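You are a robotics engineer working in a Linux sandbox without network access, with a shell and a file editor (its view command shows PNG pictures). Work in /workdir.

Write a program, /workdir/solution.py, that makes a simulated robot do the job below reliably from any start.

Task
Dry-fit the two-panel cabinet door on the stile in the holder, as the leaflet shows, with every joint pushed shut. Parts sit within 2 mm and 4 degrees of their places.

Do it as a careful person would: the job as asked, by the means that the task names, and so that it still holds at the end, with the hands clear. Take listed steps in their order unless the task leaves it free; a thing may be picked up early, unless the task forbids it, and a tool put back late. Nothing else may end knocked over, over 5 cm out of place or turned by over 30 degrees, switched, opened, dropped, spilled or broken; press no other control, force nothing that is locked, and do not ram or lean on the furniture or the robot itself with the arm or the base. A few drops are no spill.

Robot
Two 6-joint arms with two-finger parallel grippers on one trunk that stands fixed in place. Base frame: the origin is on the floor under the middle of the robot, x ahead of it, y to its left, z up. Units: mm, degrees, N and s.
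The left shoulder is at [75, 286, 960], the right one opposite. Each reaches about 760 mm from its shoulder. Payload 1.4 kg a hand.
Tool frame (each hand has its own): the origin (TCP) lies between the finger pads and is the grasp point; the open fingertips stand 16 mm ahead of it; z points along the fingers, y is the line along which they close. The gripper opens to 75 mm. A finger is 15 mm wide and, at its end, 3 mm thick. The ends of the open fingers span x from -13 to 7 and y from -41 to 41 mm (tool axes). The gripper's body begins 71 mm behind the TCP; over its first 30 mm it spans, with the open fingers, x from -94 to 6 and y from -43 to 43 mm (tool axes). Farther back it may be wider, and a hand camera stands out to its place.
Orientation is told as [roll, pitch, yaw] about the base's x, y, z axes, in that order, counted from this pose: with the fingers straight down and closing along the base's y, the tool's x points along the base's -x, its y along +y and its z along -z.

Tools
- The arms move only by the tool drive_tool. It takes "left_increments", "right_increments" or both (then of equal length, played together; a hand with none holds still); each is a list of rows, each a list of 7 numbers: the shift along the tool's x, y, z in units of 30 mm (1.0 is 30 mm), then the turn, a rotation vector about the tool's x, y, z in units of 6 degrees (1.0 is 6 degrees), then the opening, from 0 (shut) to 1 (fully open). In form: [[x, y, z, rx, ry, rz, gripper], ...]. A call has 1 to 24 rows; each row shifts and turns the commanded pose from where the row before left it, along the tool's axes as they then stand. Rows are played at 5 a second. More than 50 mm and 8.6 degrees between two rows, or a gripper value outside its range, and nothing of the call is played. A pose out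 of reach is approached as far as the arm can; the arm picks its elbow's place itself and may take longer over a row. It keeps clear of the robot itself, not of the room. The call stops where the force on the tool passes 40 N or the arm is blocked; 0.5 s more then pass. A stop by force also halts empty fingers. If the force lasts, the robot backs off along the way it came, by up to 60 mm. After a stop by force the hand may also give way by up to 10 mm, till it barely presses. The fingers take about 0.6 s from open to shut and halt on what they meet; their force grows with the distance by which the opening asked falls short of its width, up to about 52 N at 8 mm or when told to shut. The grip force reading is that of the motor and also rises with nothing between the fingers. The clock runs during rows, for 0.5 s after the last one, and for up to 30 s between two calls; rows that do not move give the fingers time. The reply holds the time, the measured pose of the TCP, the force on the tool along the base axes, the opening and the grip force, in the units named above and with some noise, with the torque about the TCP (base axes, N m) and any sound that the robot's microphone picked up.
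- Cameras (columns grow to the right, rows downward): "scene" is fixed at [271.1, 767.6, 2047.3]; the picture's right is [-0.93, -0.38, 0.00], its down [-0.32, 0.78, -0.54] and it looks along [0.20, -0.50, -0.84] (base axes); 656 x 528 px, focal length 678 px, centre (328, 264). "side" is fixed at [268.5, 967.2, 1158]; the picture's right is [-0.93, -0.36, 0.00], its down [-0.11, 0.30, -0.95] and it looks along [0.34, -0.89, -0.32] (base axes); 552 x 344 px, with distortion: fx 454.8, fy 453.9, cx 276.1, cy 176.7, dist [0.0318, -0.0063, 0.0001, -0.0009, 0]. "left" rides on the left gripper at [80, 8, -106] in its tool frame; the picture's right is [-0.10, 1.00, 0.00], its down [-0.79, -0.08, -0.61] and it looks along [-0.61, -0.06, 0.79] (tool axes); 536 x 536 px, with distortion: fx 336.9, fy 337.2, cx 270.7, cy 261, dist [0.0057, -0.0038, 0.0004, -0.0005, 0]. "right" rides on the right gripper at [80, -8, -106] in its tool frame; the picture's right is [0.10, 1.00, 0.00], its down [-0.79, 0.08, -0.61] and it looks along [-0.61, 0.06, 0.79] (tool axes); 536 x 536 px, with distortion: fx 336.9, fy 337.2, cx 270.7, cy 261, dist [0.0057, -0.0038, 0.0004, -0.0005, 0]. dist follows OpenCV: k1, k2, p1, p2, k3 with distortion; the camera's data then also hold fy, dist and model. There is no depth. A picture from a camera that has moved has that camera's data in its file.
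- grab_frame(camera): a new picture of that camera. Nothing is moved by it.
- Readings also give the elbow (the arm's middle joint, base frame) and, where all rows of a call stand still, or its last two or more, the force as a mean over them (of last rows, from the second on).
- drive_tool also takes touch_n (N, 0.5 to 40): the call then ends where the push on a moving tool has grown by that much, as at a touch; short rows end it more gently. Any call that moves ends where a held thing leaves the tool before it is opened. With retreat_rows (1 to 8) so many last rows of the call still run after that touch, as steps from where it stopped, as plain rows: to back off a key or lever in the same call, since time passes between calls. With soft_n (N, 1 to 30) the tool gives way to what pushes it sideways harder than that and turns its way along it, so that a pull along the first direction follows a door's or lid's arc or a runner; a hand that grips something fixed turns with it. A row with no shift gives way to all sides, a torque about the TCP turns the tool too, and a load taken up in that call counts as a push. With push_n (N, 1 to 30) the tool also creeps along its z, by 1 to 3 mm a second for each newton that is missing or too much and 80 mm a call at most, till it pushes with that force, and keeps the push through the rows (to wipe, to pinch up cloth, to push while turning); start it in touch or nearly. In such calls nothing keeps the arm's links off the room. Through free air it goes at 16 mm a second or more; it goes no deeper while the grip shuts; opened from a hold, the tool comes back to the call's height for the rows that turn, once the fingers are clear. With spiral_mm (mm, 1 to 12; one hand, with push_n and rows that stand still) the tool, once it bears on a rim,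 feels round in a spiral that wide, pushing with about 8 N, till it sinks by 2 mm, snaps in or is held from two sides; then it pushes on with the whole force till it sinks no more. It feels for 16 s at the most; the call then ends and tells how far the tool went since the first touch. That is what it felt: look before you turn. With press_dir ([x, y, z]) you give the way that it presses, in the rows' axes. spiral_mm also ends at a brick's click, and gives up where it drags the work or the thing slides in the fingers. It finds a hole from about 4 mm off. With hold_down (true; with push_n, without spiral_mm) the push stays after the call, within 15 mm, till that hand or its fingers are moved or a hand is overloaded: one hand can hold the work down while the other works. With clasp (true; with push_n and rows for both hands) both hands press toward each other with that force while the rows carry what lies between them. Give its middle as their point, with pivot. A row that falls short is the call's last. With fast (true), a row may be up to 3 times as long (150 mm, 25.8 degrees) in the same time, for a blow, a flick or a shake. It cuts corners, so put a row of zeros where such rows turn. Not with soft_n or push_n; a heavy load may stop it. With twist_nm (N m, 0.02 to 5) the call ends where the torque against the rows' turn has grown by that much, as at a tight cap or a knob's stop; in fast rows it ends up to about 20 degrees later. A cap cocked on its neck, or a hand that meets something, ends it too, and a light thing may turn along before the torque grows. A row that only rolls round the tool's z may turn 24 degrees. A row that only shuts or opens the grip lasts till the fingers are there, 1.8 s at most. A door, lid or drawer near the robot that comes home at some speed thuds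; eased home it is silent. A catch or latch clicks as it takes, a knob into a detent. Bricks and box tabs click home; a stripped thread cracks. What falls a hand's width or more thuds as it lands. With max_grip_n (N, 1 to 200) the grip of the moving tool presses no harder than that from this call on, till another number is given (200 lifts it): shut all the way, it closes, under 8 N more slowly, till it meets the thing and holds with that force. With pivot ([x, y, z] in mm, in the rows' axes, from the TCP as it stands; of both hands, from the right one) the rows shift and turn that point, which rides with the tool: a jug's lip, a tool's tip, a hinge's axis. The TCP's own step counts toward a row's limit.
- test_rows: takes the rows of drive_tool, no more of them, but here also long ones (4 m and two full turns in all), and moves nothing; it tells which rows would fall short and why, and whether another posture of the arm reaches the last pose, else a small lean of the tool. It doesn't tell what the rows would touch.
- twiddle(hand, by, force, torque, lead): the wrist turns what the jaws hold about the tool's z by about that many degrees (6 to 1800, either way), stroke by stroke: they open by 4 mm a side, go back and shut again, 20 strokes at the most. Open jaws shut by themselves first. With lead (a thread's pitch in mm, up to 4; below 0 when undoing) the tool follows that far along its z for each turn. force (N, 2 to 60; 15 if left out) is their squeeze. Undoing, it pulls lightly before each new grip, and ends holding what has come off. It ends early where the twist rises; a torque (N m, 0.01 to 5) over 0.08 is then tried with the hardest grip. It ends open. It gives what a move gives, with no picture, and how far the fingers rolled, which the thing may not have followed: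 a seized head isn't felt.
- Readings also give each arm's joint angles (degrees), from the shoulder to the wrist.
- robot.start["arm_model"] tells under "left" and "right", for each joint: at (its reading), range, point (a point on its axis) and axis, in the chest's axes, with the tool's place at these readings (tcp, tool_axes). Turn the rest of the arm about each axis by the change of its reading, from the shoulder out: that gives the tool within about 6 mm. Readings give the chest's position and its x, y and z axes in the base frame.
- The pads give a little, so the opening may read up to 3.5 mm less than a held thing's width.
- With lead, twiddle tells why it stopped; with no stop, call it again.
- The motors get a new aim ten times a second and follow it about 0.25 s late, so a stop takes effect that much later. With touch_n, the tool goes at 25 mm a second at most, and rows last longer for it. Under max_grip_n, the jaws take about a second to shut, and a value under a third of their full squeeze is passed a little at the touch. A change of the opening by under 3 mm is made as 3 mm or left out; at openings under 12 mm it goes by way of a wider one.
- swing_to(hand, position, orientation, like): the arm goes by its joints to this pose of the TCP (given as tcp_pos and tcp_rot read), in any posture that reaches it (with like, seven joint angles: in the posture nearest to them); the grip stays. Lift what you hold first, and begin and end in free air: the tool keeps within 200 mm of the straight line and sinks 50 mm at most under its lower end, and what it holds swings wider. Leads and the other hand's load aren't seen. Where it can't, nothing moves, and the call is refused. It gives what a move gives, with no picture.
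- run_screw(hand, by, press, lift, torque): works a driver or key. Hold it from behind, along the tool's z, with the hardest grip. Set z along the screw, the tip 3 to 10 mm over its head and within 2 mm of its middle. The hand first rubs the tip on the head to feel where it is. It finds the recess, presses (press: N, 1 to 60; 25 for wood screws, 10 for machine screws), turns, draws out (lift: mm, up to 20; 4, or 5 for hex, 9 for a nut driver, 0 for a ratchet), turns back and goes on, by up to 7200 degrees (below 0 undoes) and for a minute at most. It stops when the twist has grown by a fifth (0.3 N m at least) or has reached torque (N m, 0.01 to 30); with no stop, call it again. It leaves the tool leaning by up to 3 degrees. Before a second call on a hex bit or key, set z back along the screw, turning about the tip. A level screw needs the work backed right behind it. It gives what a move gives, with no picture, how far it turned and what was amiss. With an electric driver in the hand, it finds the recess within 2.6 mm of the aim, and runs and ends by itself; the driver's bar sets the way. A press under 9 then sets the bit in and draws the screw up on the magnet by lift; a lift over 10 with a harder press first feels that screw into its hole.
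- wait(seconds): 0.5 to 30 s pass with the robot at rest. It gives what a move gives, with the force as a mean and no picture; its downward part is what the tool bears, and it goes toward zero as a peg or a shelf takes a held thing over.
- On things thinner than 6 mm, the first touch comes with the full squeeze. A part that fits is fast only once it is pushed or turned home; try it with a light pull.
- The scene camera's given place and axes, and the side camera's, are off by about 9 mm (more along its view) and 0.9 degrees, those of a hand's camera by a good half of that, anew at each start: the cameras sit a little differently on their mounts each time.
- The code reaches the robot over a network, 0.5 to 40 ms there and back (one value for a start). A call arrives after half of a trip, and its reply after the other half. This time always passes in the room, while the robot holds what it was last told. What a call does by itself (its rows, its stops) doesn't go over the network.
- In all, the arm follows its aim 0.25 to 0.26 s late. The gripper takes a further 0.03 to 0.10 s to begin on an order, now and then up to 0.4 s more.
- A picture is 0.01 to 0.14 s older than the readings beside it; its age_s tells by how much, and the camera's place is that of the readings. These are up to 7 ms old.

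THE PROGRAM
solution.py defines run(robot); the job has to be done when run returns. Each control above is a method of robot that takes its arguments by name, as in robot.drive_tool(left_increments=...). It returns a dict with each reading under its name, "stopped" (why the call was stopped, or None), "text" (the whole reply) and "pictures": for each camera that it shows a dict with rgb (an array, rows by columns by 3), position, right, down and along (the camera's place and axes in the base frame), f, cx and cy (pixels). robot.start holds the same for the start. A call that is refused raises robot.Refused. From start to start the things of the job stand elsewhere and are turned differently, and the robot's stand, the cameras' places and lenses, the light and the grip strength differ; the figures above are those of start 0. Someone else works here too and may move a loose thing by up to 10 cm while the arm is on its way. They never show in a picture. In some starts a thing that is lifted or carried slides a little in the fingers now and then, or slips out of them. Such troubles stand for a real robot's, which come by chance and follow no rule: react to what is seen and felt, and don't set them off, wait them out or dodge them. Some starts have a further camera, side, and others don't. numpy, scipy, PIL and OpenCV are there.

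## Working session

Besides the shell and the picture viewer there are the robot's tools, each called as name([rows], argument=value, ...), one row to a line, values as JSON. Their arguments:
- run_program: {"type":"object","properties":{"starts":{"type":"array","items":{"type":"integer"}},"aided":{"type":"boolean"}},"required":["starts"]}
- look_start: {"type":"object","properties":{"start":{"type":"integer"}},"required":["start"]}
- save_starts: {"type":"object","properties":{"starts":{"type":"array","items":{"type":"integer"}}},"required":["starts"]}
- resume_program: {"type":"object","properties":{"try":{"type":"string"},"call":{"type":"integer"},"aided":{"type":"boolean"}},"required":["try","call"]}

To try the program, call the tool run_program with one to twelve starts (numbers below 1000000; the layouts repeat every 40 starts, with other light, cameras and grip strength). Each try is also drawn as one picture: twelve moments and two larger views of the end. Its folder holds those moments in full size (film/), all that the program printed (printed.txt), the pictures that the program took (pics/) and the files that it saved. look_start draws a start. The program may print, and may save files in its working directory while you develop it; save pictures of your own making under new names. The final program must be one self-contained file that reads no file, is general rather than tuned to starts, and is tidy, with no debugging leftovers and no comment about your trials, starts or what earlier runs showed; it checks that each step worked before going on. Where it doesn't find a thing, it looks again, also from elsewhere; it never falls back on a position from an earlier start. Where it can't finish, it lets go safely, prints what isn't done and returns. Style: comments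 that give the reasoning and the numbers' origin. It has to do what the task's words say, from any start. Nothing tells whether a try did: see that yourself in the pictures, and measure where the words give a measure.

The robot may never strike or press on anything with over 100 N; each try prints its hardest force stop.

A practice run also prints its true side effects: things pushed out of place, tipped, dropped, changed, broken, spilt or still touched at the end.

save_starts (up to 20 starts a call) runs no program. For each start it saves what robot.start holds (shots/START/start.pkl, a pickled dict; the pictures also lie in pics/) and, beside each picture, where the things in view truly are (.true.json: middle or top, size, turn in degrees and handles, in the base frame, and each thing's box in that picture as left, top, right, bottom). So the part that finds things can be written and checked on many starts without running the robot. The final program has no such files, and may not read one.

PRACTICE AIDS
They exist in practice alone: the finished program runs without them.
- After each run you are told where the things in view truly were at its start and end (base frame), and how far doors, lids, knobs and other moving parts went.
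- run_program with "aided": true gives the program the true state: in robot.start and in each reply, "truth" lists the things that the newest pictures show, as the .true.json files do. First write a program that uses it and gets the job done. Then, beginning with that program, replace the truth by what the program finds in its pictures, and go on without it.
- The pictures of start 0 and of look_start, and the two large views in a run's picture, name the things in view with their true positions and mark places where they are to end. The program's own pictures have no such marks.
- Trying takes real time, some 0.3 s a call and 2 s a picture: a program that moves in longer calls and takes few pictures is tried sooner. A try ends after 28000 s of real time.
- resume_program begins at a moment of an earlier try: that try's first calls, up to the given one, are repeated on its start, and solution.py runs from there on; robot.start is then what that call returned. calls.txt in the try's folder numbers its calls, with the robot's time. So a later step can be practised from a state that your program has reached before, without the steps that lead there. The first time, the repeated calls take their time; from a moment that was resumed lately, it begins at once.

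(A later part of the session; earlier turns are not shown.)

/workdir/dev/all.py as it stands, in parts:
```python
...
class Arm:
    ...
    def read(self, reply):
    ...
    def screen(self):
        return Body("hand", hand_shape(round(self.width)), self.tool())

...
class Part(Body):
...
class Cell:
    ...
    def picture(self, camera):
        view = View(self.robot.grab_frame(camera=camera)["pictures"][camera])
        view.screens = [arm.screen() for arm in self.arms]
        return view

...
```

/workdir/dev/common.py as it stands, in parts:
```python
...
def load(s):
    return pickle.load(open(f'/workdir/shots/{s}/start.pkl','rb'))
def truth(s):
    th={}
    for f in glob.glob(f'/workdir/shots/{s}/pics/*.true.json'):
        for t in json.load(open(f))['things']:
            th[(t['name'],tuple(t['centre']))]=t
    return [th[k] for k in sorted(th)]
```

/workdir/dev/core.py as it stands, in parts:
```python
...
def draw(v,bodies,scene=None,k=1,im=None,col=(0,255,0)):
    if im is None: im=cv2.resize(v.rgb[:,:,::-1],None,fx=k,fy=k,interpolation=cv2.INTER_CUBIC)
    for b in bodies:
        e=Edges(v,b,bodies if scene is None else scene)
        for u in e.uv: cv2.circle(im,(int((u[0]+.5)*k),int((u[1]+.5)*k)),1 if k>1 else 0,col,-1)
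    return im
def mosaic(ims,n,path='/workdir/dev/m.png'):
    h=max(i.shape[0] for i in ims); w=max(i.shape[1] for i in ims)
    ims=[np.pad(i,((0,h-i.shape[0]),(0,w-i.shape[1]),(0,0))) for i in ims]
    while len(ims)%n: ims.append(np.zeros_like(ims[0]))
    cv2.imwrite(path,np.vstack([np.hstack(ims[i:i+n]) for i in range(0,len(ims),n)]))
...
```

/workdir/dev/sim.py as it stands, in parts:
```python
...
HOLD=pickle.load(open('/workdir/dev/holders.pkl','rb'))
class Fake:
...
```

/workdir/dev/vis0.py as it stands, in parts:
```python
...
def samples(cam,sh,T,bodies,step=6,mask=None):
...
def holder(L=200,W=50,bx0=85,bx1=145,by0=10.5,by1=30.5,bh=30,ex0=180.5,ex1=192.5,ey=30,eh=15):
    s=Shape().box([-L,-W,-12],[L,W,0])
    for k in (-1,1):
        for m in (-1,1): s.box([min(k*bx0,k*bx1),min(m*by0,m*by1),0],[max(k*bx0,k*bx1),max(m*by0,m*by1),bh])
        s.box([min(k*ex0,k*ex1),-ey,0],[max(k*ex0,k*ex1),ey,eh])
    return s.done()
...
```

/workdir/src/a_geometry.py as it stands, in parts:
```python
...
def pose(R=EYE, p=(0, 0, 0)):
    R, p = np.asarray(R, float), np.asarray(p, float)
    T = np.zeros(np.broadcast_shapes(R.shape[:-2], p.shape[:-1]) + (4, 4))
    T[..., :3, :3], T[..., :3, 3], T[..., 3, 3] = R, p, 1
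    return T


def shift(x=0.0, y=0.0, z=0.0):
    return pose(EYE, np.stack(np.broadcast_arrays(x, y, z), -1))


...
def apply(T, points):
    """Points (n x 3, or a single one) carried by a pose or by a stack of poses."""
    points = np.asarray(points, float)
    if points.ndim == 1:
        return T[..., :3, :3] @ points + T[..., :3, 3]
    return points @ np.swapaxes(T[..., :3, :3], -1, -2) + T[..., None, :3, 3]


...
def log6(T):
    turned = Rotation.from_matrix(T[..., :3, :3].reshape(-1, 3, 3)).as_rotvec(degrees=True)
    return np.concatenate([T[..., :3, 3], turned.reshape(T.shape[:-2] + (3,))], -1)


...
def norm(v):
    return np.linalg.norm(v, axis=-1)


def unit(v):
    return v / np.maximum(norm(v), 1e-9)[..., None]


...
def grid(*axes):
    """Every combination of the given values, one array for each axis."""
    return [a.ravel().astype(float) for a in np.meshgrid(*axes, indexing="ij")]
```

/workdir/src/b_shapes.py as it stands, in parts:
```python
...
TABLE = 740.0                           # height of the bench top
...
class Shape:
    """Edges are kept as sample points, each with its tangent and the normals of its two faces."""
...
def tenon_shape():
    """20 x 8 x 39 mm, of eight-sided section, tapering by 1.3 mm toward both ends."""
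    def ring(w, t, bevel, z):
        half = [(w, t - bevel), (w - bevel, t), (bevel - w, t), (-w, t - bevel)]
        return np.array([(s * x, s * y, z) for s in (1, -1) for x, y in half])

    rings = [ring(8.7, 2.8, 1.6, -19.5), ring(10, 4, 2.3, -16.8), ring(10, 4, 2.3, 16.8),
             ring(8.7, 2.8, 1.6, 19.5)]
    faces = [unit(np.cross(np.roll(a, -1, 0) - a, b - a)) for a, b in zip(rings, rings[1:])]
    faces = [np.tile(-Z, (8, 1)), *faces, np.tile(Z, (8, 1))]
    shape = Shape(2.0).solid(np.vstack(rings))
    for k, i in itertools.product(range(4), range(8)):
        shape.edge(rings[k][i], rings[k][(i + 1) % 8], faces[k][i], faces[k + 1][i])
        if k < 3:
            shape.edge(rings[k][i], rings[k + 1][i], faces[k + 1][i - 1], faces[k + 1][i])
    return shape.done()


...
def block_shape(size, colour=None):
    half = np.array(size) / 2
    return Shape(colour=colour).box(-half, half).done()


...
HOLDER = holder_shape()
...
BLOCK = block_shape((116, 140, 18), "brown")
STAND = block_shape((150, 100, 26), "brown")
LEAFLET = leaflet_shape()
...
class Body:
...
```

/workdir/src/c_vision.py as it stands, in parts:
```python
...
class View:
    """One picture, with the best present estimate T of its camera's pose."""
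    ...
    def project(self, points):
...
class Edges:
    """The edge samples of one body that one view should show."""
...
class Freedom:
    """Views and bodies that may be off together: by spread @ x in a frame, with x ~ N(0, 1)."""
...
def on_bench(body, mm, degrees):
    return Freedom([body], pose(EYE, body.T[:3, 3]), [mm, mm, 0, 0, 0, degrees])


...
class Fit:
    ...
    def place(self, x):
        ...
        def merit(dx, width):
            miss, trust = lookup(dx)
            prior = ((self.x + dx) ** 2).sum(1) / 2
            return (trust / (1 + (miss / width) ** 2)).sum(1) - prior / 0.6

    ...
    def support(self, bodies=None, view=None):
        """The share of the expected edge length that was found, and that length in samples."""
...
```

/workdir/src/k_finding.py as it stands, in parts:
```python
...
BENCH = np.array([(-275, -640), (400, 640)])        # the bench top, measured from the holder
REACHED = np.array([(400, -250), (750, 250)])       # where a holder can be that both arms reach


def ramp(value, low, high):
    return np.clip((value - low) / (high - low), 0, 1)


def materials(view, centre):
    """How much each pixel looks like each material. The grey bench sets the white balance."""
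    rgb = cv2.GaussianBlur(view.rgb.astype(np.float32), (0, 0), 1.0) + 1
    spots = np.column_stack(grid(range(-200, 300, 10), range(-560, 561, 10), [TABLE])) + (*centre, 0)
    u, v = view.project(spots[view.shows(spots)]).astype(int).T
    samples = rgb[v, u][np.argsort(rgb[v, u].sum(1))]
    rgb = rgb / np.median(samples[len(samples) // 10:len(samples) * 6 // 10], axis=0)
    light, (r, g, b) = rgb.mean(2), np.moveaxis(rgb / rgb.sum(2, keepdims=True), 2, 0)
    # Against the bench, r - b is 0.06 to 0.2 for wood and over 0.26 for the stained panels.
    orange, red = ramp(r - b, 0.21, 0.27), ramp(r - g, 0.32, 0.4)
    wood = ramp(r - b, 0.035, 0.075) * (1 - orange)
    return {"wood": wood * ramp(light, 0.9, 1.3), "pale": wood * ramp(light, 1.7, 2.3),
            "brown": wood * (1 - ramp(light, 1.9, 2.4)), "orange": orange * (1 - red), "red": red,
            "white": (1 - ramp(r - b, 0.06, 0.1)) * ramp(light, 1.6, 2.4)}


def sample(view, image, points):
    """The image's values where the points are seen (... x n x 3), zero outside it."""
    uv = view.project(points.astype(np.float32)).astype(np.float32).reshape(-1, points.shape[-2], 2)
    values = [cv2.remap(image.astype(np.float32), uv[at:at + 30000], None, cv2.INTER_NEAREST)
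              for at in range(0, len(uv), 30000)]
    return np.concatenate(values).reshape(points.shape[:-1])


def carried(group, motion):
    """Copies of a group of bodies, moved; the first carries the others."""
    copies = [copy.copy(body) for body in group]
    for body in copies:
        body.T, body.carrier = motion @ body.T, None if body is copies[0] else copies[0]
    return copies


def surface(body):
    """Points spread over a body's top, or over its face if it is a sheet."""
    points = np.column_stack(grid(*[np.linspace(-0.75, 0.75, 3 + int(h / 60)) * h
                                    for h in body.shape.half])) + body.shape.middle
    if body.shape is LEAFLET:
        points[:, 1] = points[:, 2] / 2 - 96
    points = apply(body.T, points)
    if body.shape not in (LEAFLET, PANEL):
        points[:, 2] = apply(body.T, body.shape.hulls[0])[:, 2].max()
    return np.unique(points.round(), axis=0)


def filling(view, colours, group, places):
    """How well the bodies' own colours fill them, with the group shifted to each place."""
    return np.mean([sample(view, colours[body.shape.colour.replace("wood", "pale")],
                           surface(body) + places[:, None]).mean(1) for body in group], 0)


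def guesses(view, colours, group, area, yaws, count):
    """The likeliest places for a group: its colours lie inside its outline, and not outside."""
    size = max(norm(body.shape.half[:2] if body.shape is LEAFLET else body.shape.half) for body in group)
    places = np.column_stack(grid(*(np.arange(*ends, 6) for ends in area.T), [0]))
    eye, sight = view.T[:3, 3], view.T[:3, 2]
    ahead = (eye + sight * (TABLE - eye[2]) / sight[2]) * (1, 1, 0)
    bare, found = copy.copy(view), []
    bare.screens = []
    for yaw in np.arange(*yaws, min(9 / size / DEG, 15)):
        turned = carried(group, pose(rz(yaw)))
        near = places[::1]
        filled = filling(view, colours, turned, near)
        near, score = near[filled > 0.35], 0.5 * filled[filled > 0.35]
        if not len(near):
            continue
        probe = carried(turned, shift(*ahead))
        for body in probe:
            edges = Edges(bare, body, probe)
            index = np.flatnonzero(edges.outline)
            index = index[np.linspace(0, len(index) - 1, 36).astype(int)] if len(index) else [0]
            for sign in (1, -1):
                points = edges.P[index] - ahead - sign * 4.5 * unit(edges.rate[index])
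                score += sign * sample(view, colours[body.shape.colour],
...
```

View /workdir/start0/pics/000_scene.png

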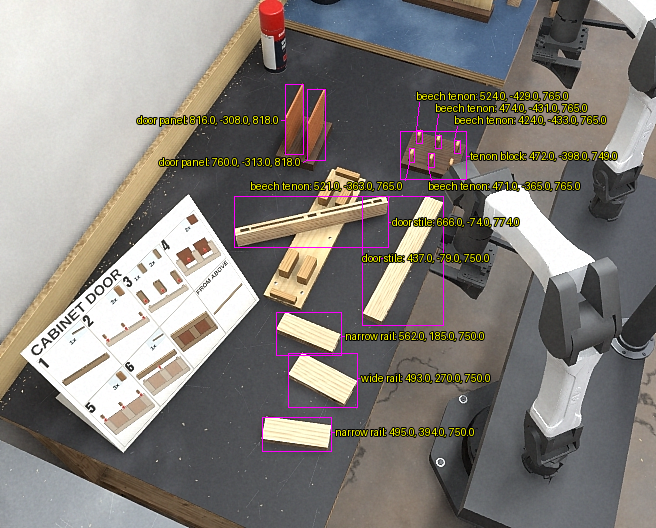

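View /workdir/dev/m.png

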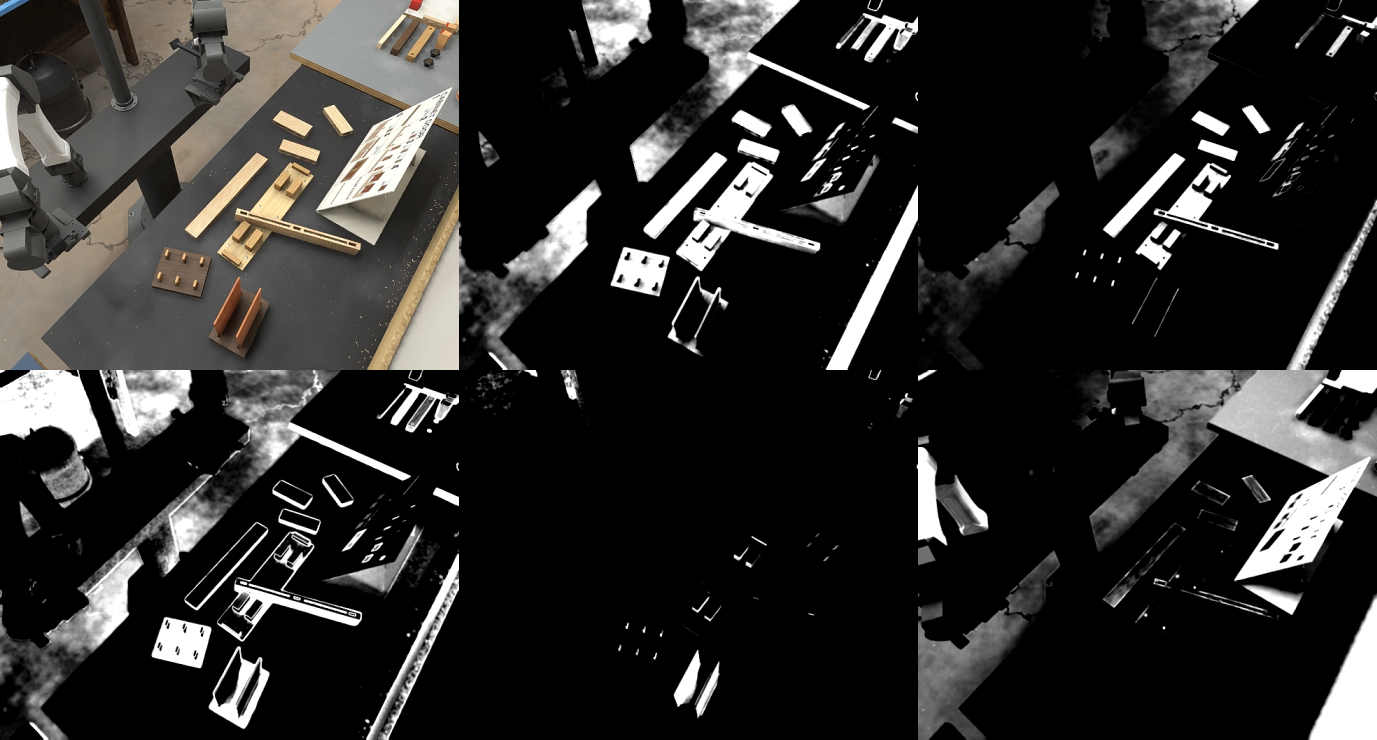

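```bash
cd /workdir/dev && cat > t12.py <<'E'
from sim import *
ims=[]
for n in (0,39):
    v=View(load(n)['pictures']['scene'])
    B=[Body('p',block_shape((260,860,30)),shift(-5,0,885)),Body('c',block_shape((140,140,600)),shift(0,0,570))]
    ims.append(draw(v,B))
    h=HOLD[n][1]
    L=[t for t in truth(n) if 'leaf' in t['name']]; print(L,h)
mosaic(ims,2)
E
OMP_NUM_THREADS=1 python3 t12.py; grep -il leaflet ../runs/*/*.txt | head -3
```

```text
[] [645.9 -60.4 -90.1]
[] [547.9  -9.7 -90. ]
```

View /workdir/dev/m.png

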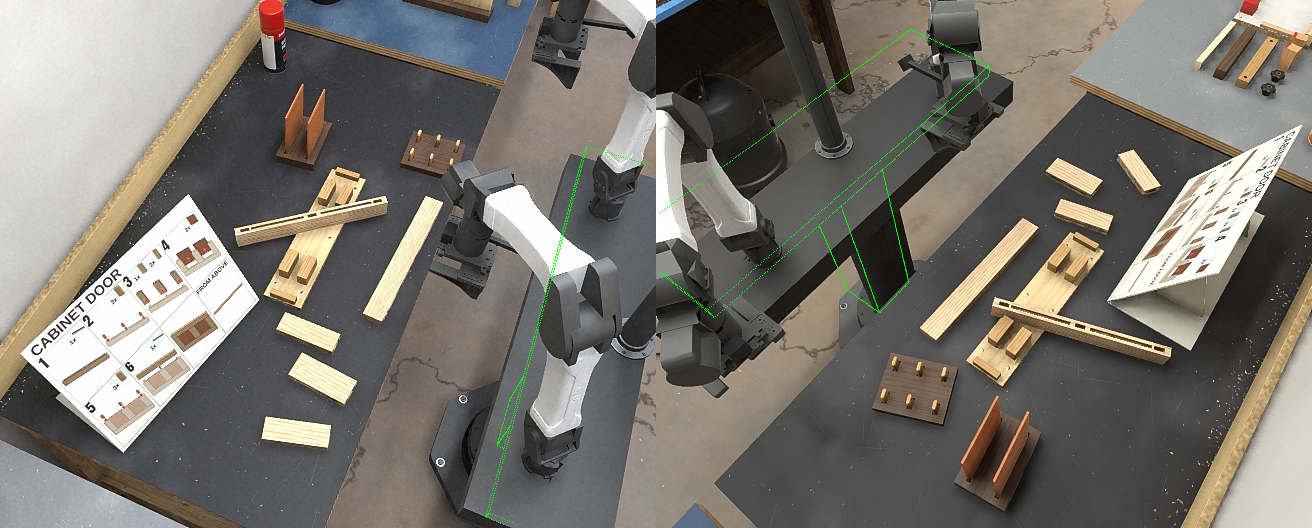

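```bash
cd /workdir/dev && cat > t12.py <<'E'
from sim import *
def ray(v,uv,z):
    d=v.T[:3,:3]@np.r_[(np.array(uv)-v.centre)/v.f,1]; return v.T[:3,3]+d*(z-v.T[2,3])/d[2]
v=View(load(0)['pictures']['scene']); w=View(load(39)['pictures']['scene'])
for z in (760,790,820,850):
    print(z,ray(v,(540,466),z),ray(v,(467,508),z),ray(v,(570,155),z),'|',ray(w,(1013-656,82),z),ray(w,(800-656,290),z))
E
OMP_NUM_THREADS=1 python3 t12.py
```

```text
760 [ 39.  269.8 760. ] [146.1 396.3 760. ] [ 140.4 -532.5  760. ] | [114.  565.6 760. ] [ 136.4 -271.   760. ]
790 [ 44.4 281.4 790. ] [149.  404.9 790. ] [ 143.5 -502.2  790. ] | [134.7 533.2 790. ] [ 156.5 -277.7  790. ]
820 [ 49.9 293.  820. ] [151.9 413.6 820. ] [ 146.5 -471.9  820. ] | [155.4 500.7 820. ] [ 176.5 -284.4  820. ]
850 [ 55.3 304.6 850. ] [154.9 422.2 850. ] [ 149.6 -441.6  850. ] | [176.2 468.3 850. ] [ 196.6 -291.2  850. ]
```

```bash
cd /workdir && python3 - <<'E'
import re
s=open('src/k_finding.py').read()
i=s.index('def surface(body):')
s=s[:i]+'''def surface(body):
    """Points spread over a body's top, or over its face if it is a sheet."""
    points = np.column_stack(grid(*[np.linspace(-0.75, 0.75, 3 + int(h / 60)) * h
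                                    for h in body.shape.half])) + body.shape.middle
    if body.shape is LEAFLET:
        points[:, 1] = points[:, 2] / 2 - 96
    points = apply(body.T, points)
    if body.shape is not LEAFLET and body.carrier is None:
        points[:, 2] = apply(body.T, body.shape.hulls[0])[:, 2].max()
    elif body.carrier:
        points = points[points[:, 2] > points[:, 2].mean() + 1]
    return np.unique(points.round(), axis=0)


class Search:
    """Looks through one picture. What known bodies cover counts neither for nor against a find."""

    def __init__(self, cell, view):
        self.cell, self.view = cell, view
        centre = cell.holder.T[:2, 3] if cell.holder else REACHED.mean(0)
        self.colours, self.area = materials(view, centre), BENCH + centre if cell.holder else REACHED

    def uncovered(self):
        covered = np.zeros(self.view.rgb.shape[:2], np.uint8)
        for body in self.cell.bodies + self.view.screens:
            for hull in body.shape.hulls:
                points = apply(body.T, hull)
                if (apply(inv(self.view.T), points)[:, 2] > 5).all():
                    cv2.fillConvexPoly(covered, cv2.convexHull(
                        self.view.project(points).round().astype(np.int32)), 1)
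        return {name: np.where(covered, UNKNOWN, image) for name, image in self.colours.items()}

    def filling(self, colours, group, places):
        """How well the bodies' own colours fill them, with the group shifted to each place."""
        return np.mean([sample(self.view, colours[body.shape.colour], surface(body) + places[:, None])
                        .mean(1) for body in group], 0)

    def guesses(self, colours, group, count):
        """The likeliest places for a group: its colours lie inside its outline, and not outside."""
        view, found, kept = copy.copy(self.view), [], []
        view.screens, size = [], norm(group[0].shape.half[:2] if group[0].shape is LEAFLET
                                      else group[0].shape.half)
        step = np.clip(size / 12, 3, 12)
        places = np.column_stack(grid(*(np.arange(*ends, step) for ends in self.area.T), [0]))
        middle = sample(view, cv2.dilate(colours[group[-1].shape.colour], np.ones((9, 9))),
                        (places + group[0].T[:3, 3] + Z * group[0].shape.middle[2])[:, None])
        places = places[(middle[:, 0] >= UNKNOWN) | (len(group) > 1)]
        eye, sight = view.T[:3, 3], view.T[:3, 2]
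        ahead = (eye + sight * (TABLE - eye[2]) / min(sight[2], -0.3)) * (1, 1, 0)
        for yaw in np.arange(-180, 0, min(step / size / DEG, 15)) if len(places) else ():
            turned = carried(group, pose(rz(yaw)))
            filled = self.filling(colours, turned, places)
            index = np.argsort(-filled)[:1500]
            near, score = places[index], filled[index] / 2
            probe = carried(turned, shift(*ahead))
            for body in probe:
                edges = Edges(view, body, probe)
                index = np.flatnonzero(edges.outline)
                index = index[::len(index) // 36 + 1]
                for sign in (1, -1) if len(index) else ():
                    points = edges.P[index] - ahead - sign * 0.75 * step * unit(edges.rate[index])
                    score += sign / len(probe) * sample(view, colours[body.shape.colour],
                                                        points + near[:, None]).mean(1)
            found += [(score[i], *near[i, :2], yaw) for i in np.argsort(-score)[:60]]
        for _, x, y, yaw in sorted(found, reverse=True):
            if len(kept) < count and all(np.hypot(x - a, y - b) + abs(np.sin((yaw - c) * DEG)) * size
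                                         > 3 * step for a, b, c in kept):
                kept.append((x, y, yaw))
                yield carried(group, pose(rz(yaw), (x, y, 0)))

    def best(self, stances):
        """The best fitting of the likely places for a group in any of its stances, and its merit."""
        colours, rivals = self.uncovered(), [(0, None)]
        for stance in stances:
            for group in self.guesses(colours, stance, 4):
                lead = group[0]
                freedom = Freedom(group, pose(EYE, lead.T[:3, 3]),
                                  [6, 6, 1, 0.3, 0.3, 8 / norm(lead.shape.half) / DEG])
                share, length = Fit([self.view], group, self.cell.bodies + group, [freedom], 6).support()
                filled = self.filling(colours, group, np.zeros((1, 3)))[0]
                rivals.append((share * length / (length + 2) * np.sqrt(filled), group))
        return max(rivals, key=lambda rival: rival[0])
'''
s=s.replace('''REACHED = np.array([(400, -250), (750, 250)])       # where a holder can be that both arms reach
''','''REACHED = np.array([(400, -250), (750, 250)])       # where a holder can be that both arms reach
UNKNOWN = 0.35                                      # the share of any colour where nothing is seen
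''')
s=s.replace('''    values = [cv2.remap(image.astype(np.float32), uv[at:at + 30000], None, cv2.INTER_NEAREST)
              for at in range(0, len(uv), 30000)]''','''    values = [cv2.remap(image, uv[at:at + 30000], None, cv2.INTER_NEAREST, borderValue=UNKNOWN)
              for at in range(0, len(uv), 30000)]''').replace(", zero outside it.",".")
s=s.replace('''{"wood": wood * ramp(light, 0.9, 1.3), "pale": wood * ramp(light, 1.7, 2.3),
            "brown": wood * (1 - ramp(light, 1.9, 2.4)), "orange": orange * (1 - red), "red": red,''','''{"wood": wood * ramp(light, 1.1, 1.9), "beech": ramp(r - b, 0.06, 0.1) * ramp(light, 1.3, 2.0),
            "brown": wood * (1 - ramp(light, 1.9, 2.4)), "orange": orange * (1 - red),''')
s=s.replace("rgb = rgb / np.median(samples[len(samples) // 10:len(samples) * 6 // 10], axis=0)","rgb /= np.median(samples[len(samples) // 10:len(samples) * 6 // 10], axis=0)")
open('src/k_finding.py','w').write(s)
s=open('src/b_shapes.py').read()
s=s.replace('Shape(2.0).solid','Shape(2.0, "beech").solid')
open('src/b_shapes.py','w').write(s)
E
cd dev; cat > t11.py <<'E'
from sim import *
def lying(kind,R,z=0):
    sh=kind.shape; return [Part('p',kind,pose(R,(0,0,TABLE+z+np.abs(R[2])@sh.half)))]
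def tray(shape,z,kind,offs):
    b=Body('tray',shape,shift(z=z)); g=[b]+[Part('p',kind,shift(*o)) for o in offs]
    for p in g[1:]: p.carrier=b
    return g
ims=[]
for n in map(int,sys.argv[1:]):
    cell=Cell(Fake(n)); v=View(cell.robot.start['pictures']['scene']); v.screens=[a.screen() for a in cell.arms]
    t=time.time(); out=[]
    m,g=Search(cell,v).best([[Body('holder',HOLDER,shift(z=774.5))]]); cell.holder=g[0]; cell.bodies+=g; out.append('H %.2f'%m)
    Fit([v],g,g,[on_bench(g[0],30,3),Freedom([v],v.T,[9,9,15,.9,.9,.9])],6)
    S=Search(cell,v)
    for name,st in [('L',[[Body('leaflet',LEAFLET,shift(z=TABLE))]]),
        ('P',[tray(STAND,753,PANEL_KIND,[(0,s*28,818) for s in (-1,1)])]),
        ('B',[tray(BLOCK,749,TENON_KIND,[(x,y,765) for x in (-32.5,32.5) for y in (-50,0,50)])]),
        *[('S',[lying(STILE_KIND,rx(90)),lying(STILE_KIND,EYE),lying(STILE_KIND,EYE,12)])]*2,
        ('W',[lying(WIDE_KIND,rx(90))]),*[('N',[lying(NARROW_KIND,rx(90))])]*2]:
        m,g=S.best(st); out.append(name+' %.2f'%m)
        if g: cell.bodies+=g
    print(n,*out,'%.0fs'%(time.time()-t))
    ims.append(draw(v,cell.bodies))
mosaic(ims,2)
E
OMP_NUM_THREADS=1 python3 t11.py 0 39 36 32
```

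```text
0 H 0.76 L 0.33 P 0.58 B 0.71 S 0.81 S 0.73 W 0.65 N 0.87 N 0.70 14s
39 H 0.68 L 0.57 P 0.54 B 0.64 S 0.64 S 0.66 W 0.76 N 0.77 N 0.73 12s
36 H 0.53 L 0.57 P 0.53 B 0.74 S 0.29 S 0.21 W 0.61 N 0.88 N 0.69 11s
32 H 0.34 L 0.35 P 0.61 B 0.74 S 0.36 S 0.31 W 0.63 N 0.87 N 0.73 12s
```

View /workdir/dev/m.png

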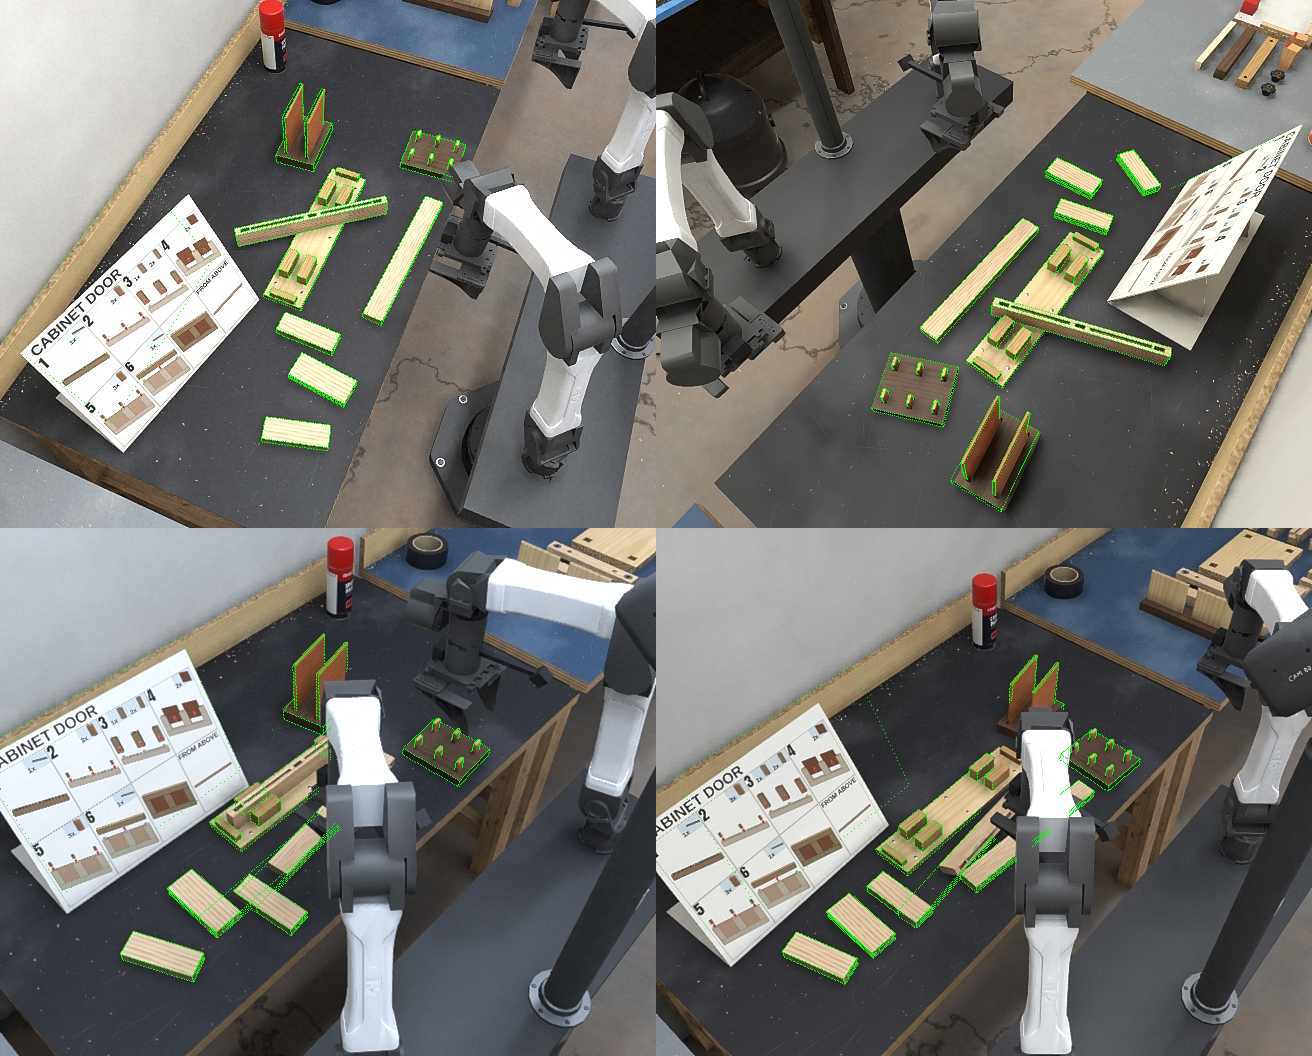

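```bash
cd /workdir/dev && cat > t12.py <<'E'
from sim import *
def ray(v,uv,z):
    d=v.T[:3,:3]@np.r_[(np.array(uv)-v.centre)/v.f,1]; return v.T[:3,3]+d*(z-v.T[2,3])/d[2]
for n,bl,br,tr,tl,back in ((0,(124,452),(259,299),(190,195),(21,354),(55,400)),(36,(67,385),(250,279),(186,122),None,None),(39,None,(452,301),(549,246),None,(535,349))):
    v=View(load(n)['pictures']['scene']); print(n,v.T[:3,3],[ray(v,p,740) for p in (bl,br,back) if p])
    for z in (980,1000,1020): print('   ',[ray(v,p,z) for p in (tl,tr) if p])
E
OMP_NUM_THREADS=1 python3 t12.py; grep -h -i "leaflet\|card\|sheet" ../runs/0[012]*/*.txt ../shots/*/pics/*.true.json | head -3 | cut -c1-300; python3 -c "
import json;d=json.load(open('../shots/36/pics/'+[f for f in __import__('os').listdir('../shots/36/pics') if 'scene.true' in f][0]));print([t['name'] for t in d['things']])"
```

```text
0 [ 271.1  767.6 2047.3] [array([790.9, 539.9, 740. ]), array([694.1, 130.8, 740. ]), array([976.9, 500.5, 740. ])]
    [array([949.9, 501.1, 980. ]), array([846.9,  82.6, 980. ])]
    [array([ 937.2,  506.1, 1000. ]), array([ 836.1,   95.4, 1000. ])]
    [array([ 924.5,  511.1, 1020. ]), array([ 825.3,  108.2, 1020. ])]
36 [-115.3  578.1 1846. ] [array([662.6, 415.5, 740. ]), array([604.6,  34.9, 740. ])]
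    [array([811.5, -21.1, 980. ])]
    [array([ 790.1,   -7.3, 1000. ])]
    [array([ 768.7,    6.6, 1020. ])]
39 [ 787.6 -488.9 1734.6] [array([680.1, 110.6, 740. ]), array([871.7, 113. , 740. ])]
    [array([789.2, 164.1, 980. ])]
    [array([ 789.2,  146.8, 1000. ])]
    [array([ 789.2,  129.5, 1020. ])]
['door stile', 'narrow rail', 'wide rail', 'narrow rail', 'beech tenon', 'beech tenon', 'beech tenon', 'beech tenon', 'beech tenon', 'beech tenon', 'door panel', 'door panel', 'door stile', 'tenon block']
```

```bash
cd /workdir/dev && cat > t12.py <<'E'
from sim import *
ims=[]
for n,c,yaw in ((0,(836,313),-103),(36,(760,175),-91),(39,(776,321),-90)):
    v=View(load(n)['pictures']['scene']); b=Body('l',LEAFLET,pose(rz(yaw),(*c,740)))
    f=Fit([v],[b],[b],[Freedom([b],b.T,[20,20,5,3,.5,3])],20); print(f.support(),log6(b.T))
    im=draw(v,[b],k=2,col=(0,0,255)); u=(v.project(b.T[:3,3]+Z*100)*2).astype(int); x,y=np.clip(u-280,0,np.array(im.shape[1::-1])-560); ims.append(im[y:y+560,x:x+560])
mosaic(ims,3)
E
OMP_NUM_THREADS=1 python3 t12.py
```

```text
(np.float64(0.992944877359096), np.float64(143.7922189162348)) [ 831.9  317.   745.    -2.7    3.7 -103.5]
(np.float64(0.8985481606754393), np.float64(128.0)) [744.5 203.6 737.6  -3.7   4.9 -91.7]
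(np.float64(0.8782323561720808), np.float64(132.65884414003568)) [771.2 317.2 744.7  -2.4   3.2 -89.4]
```

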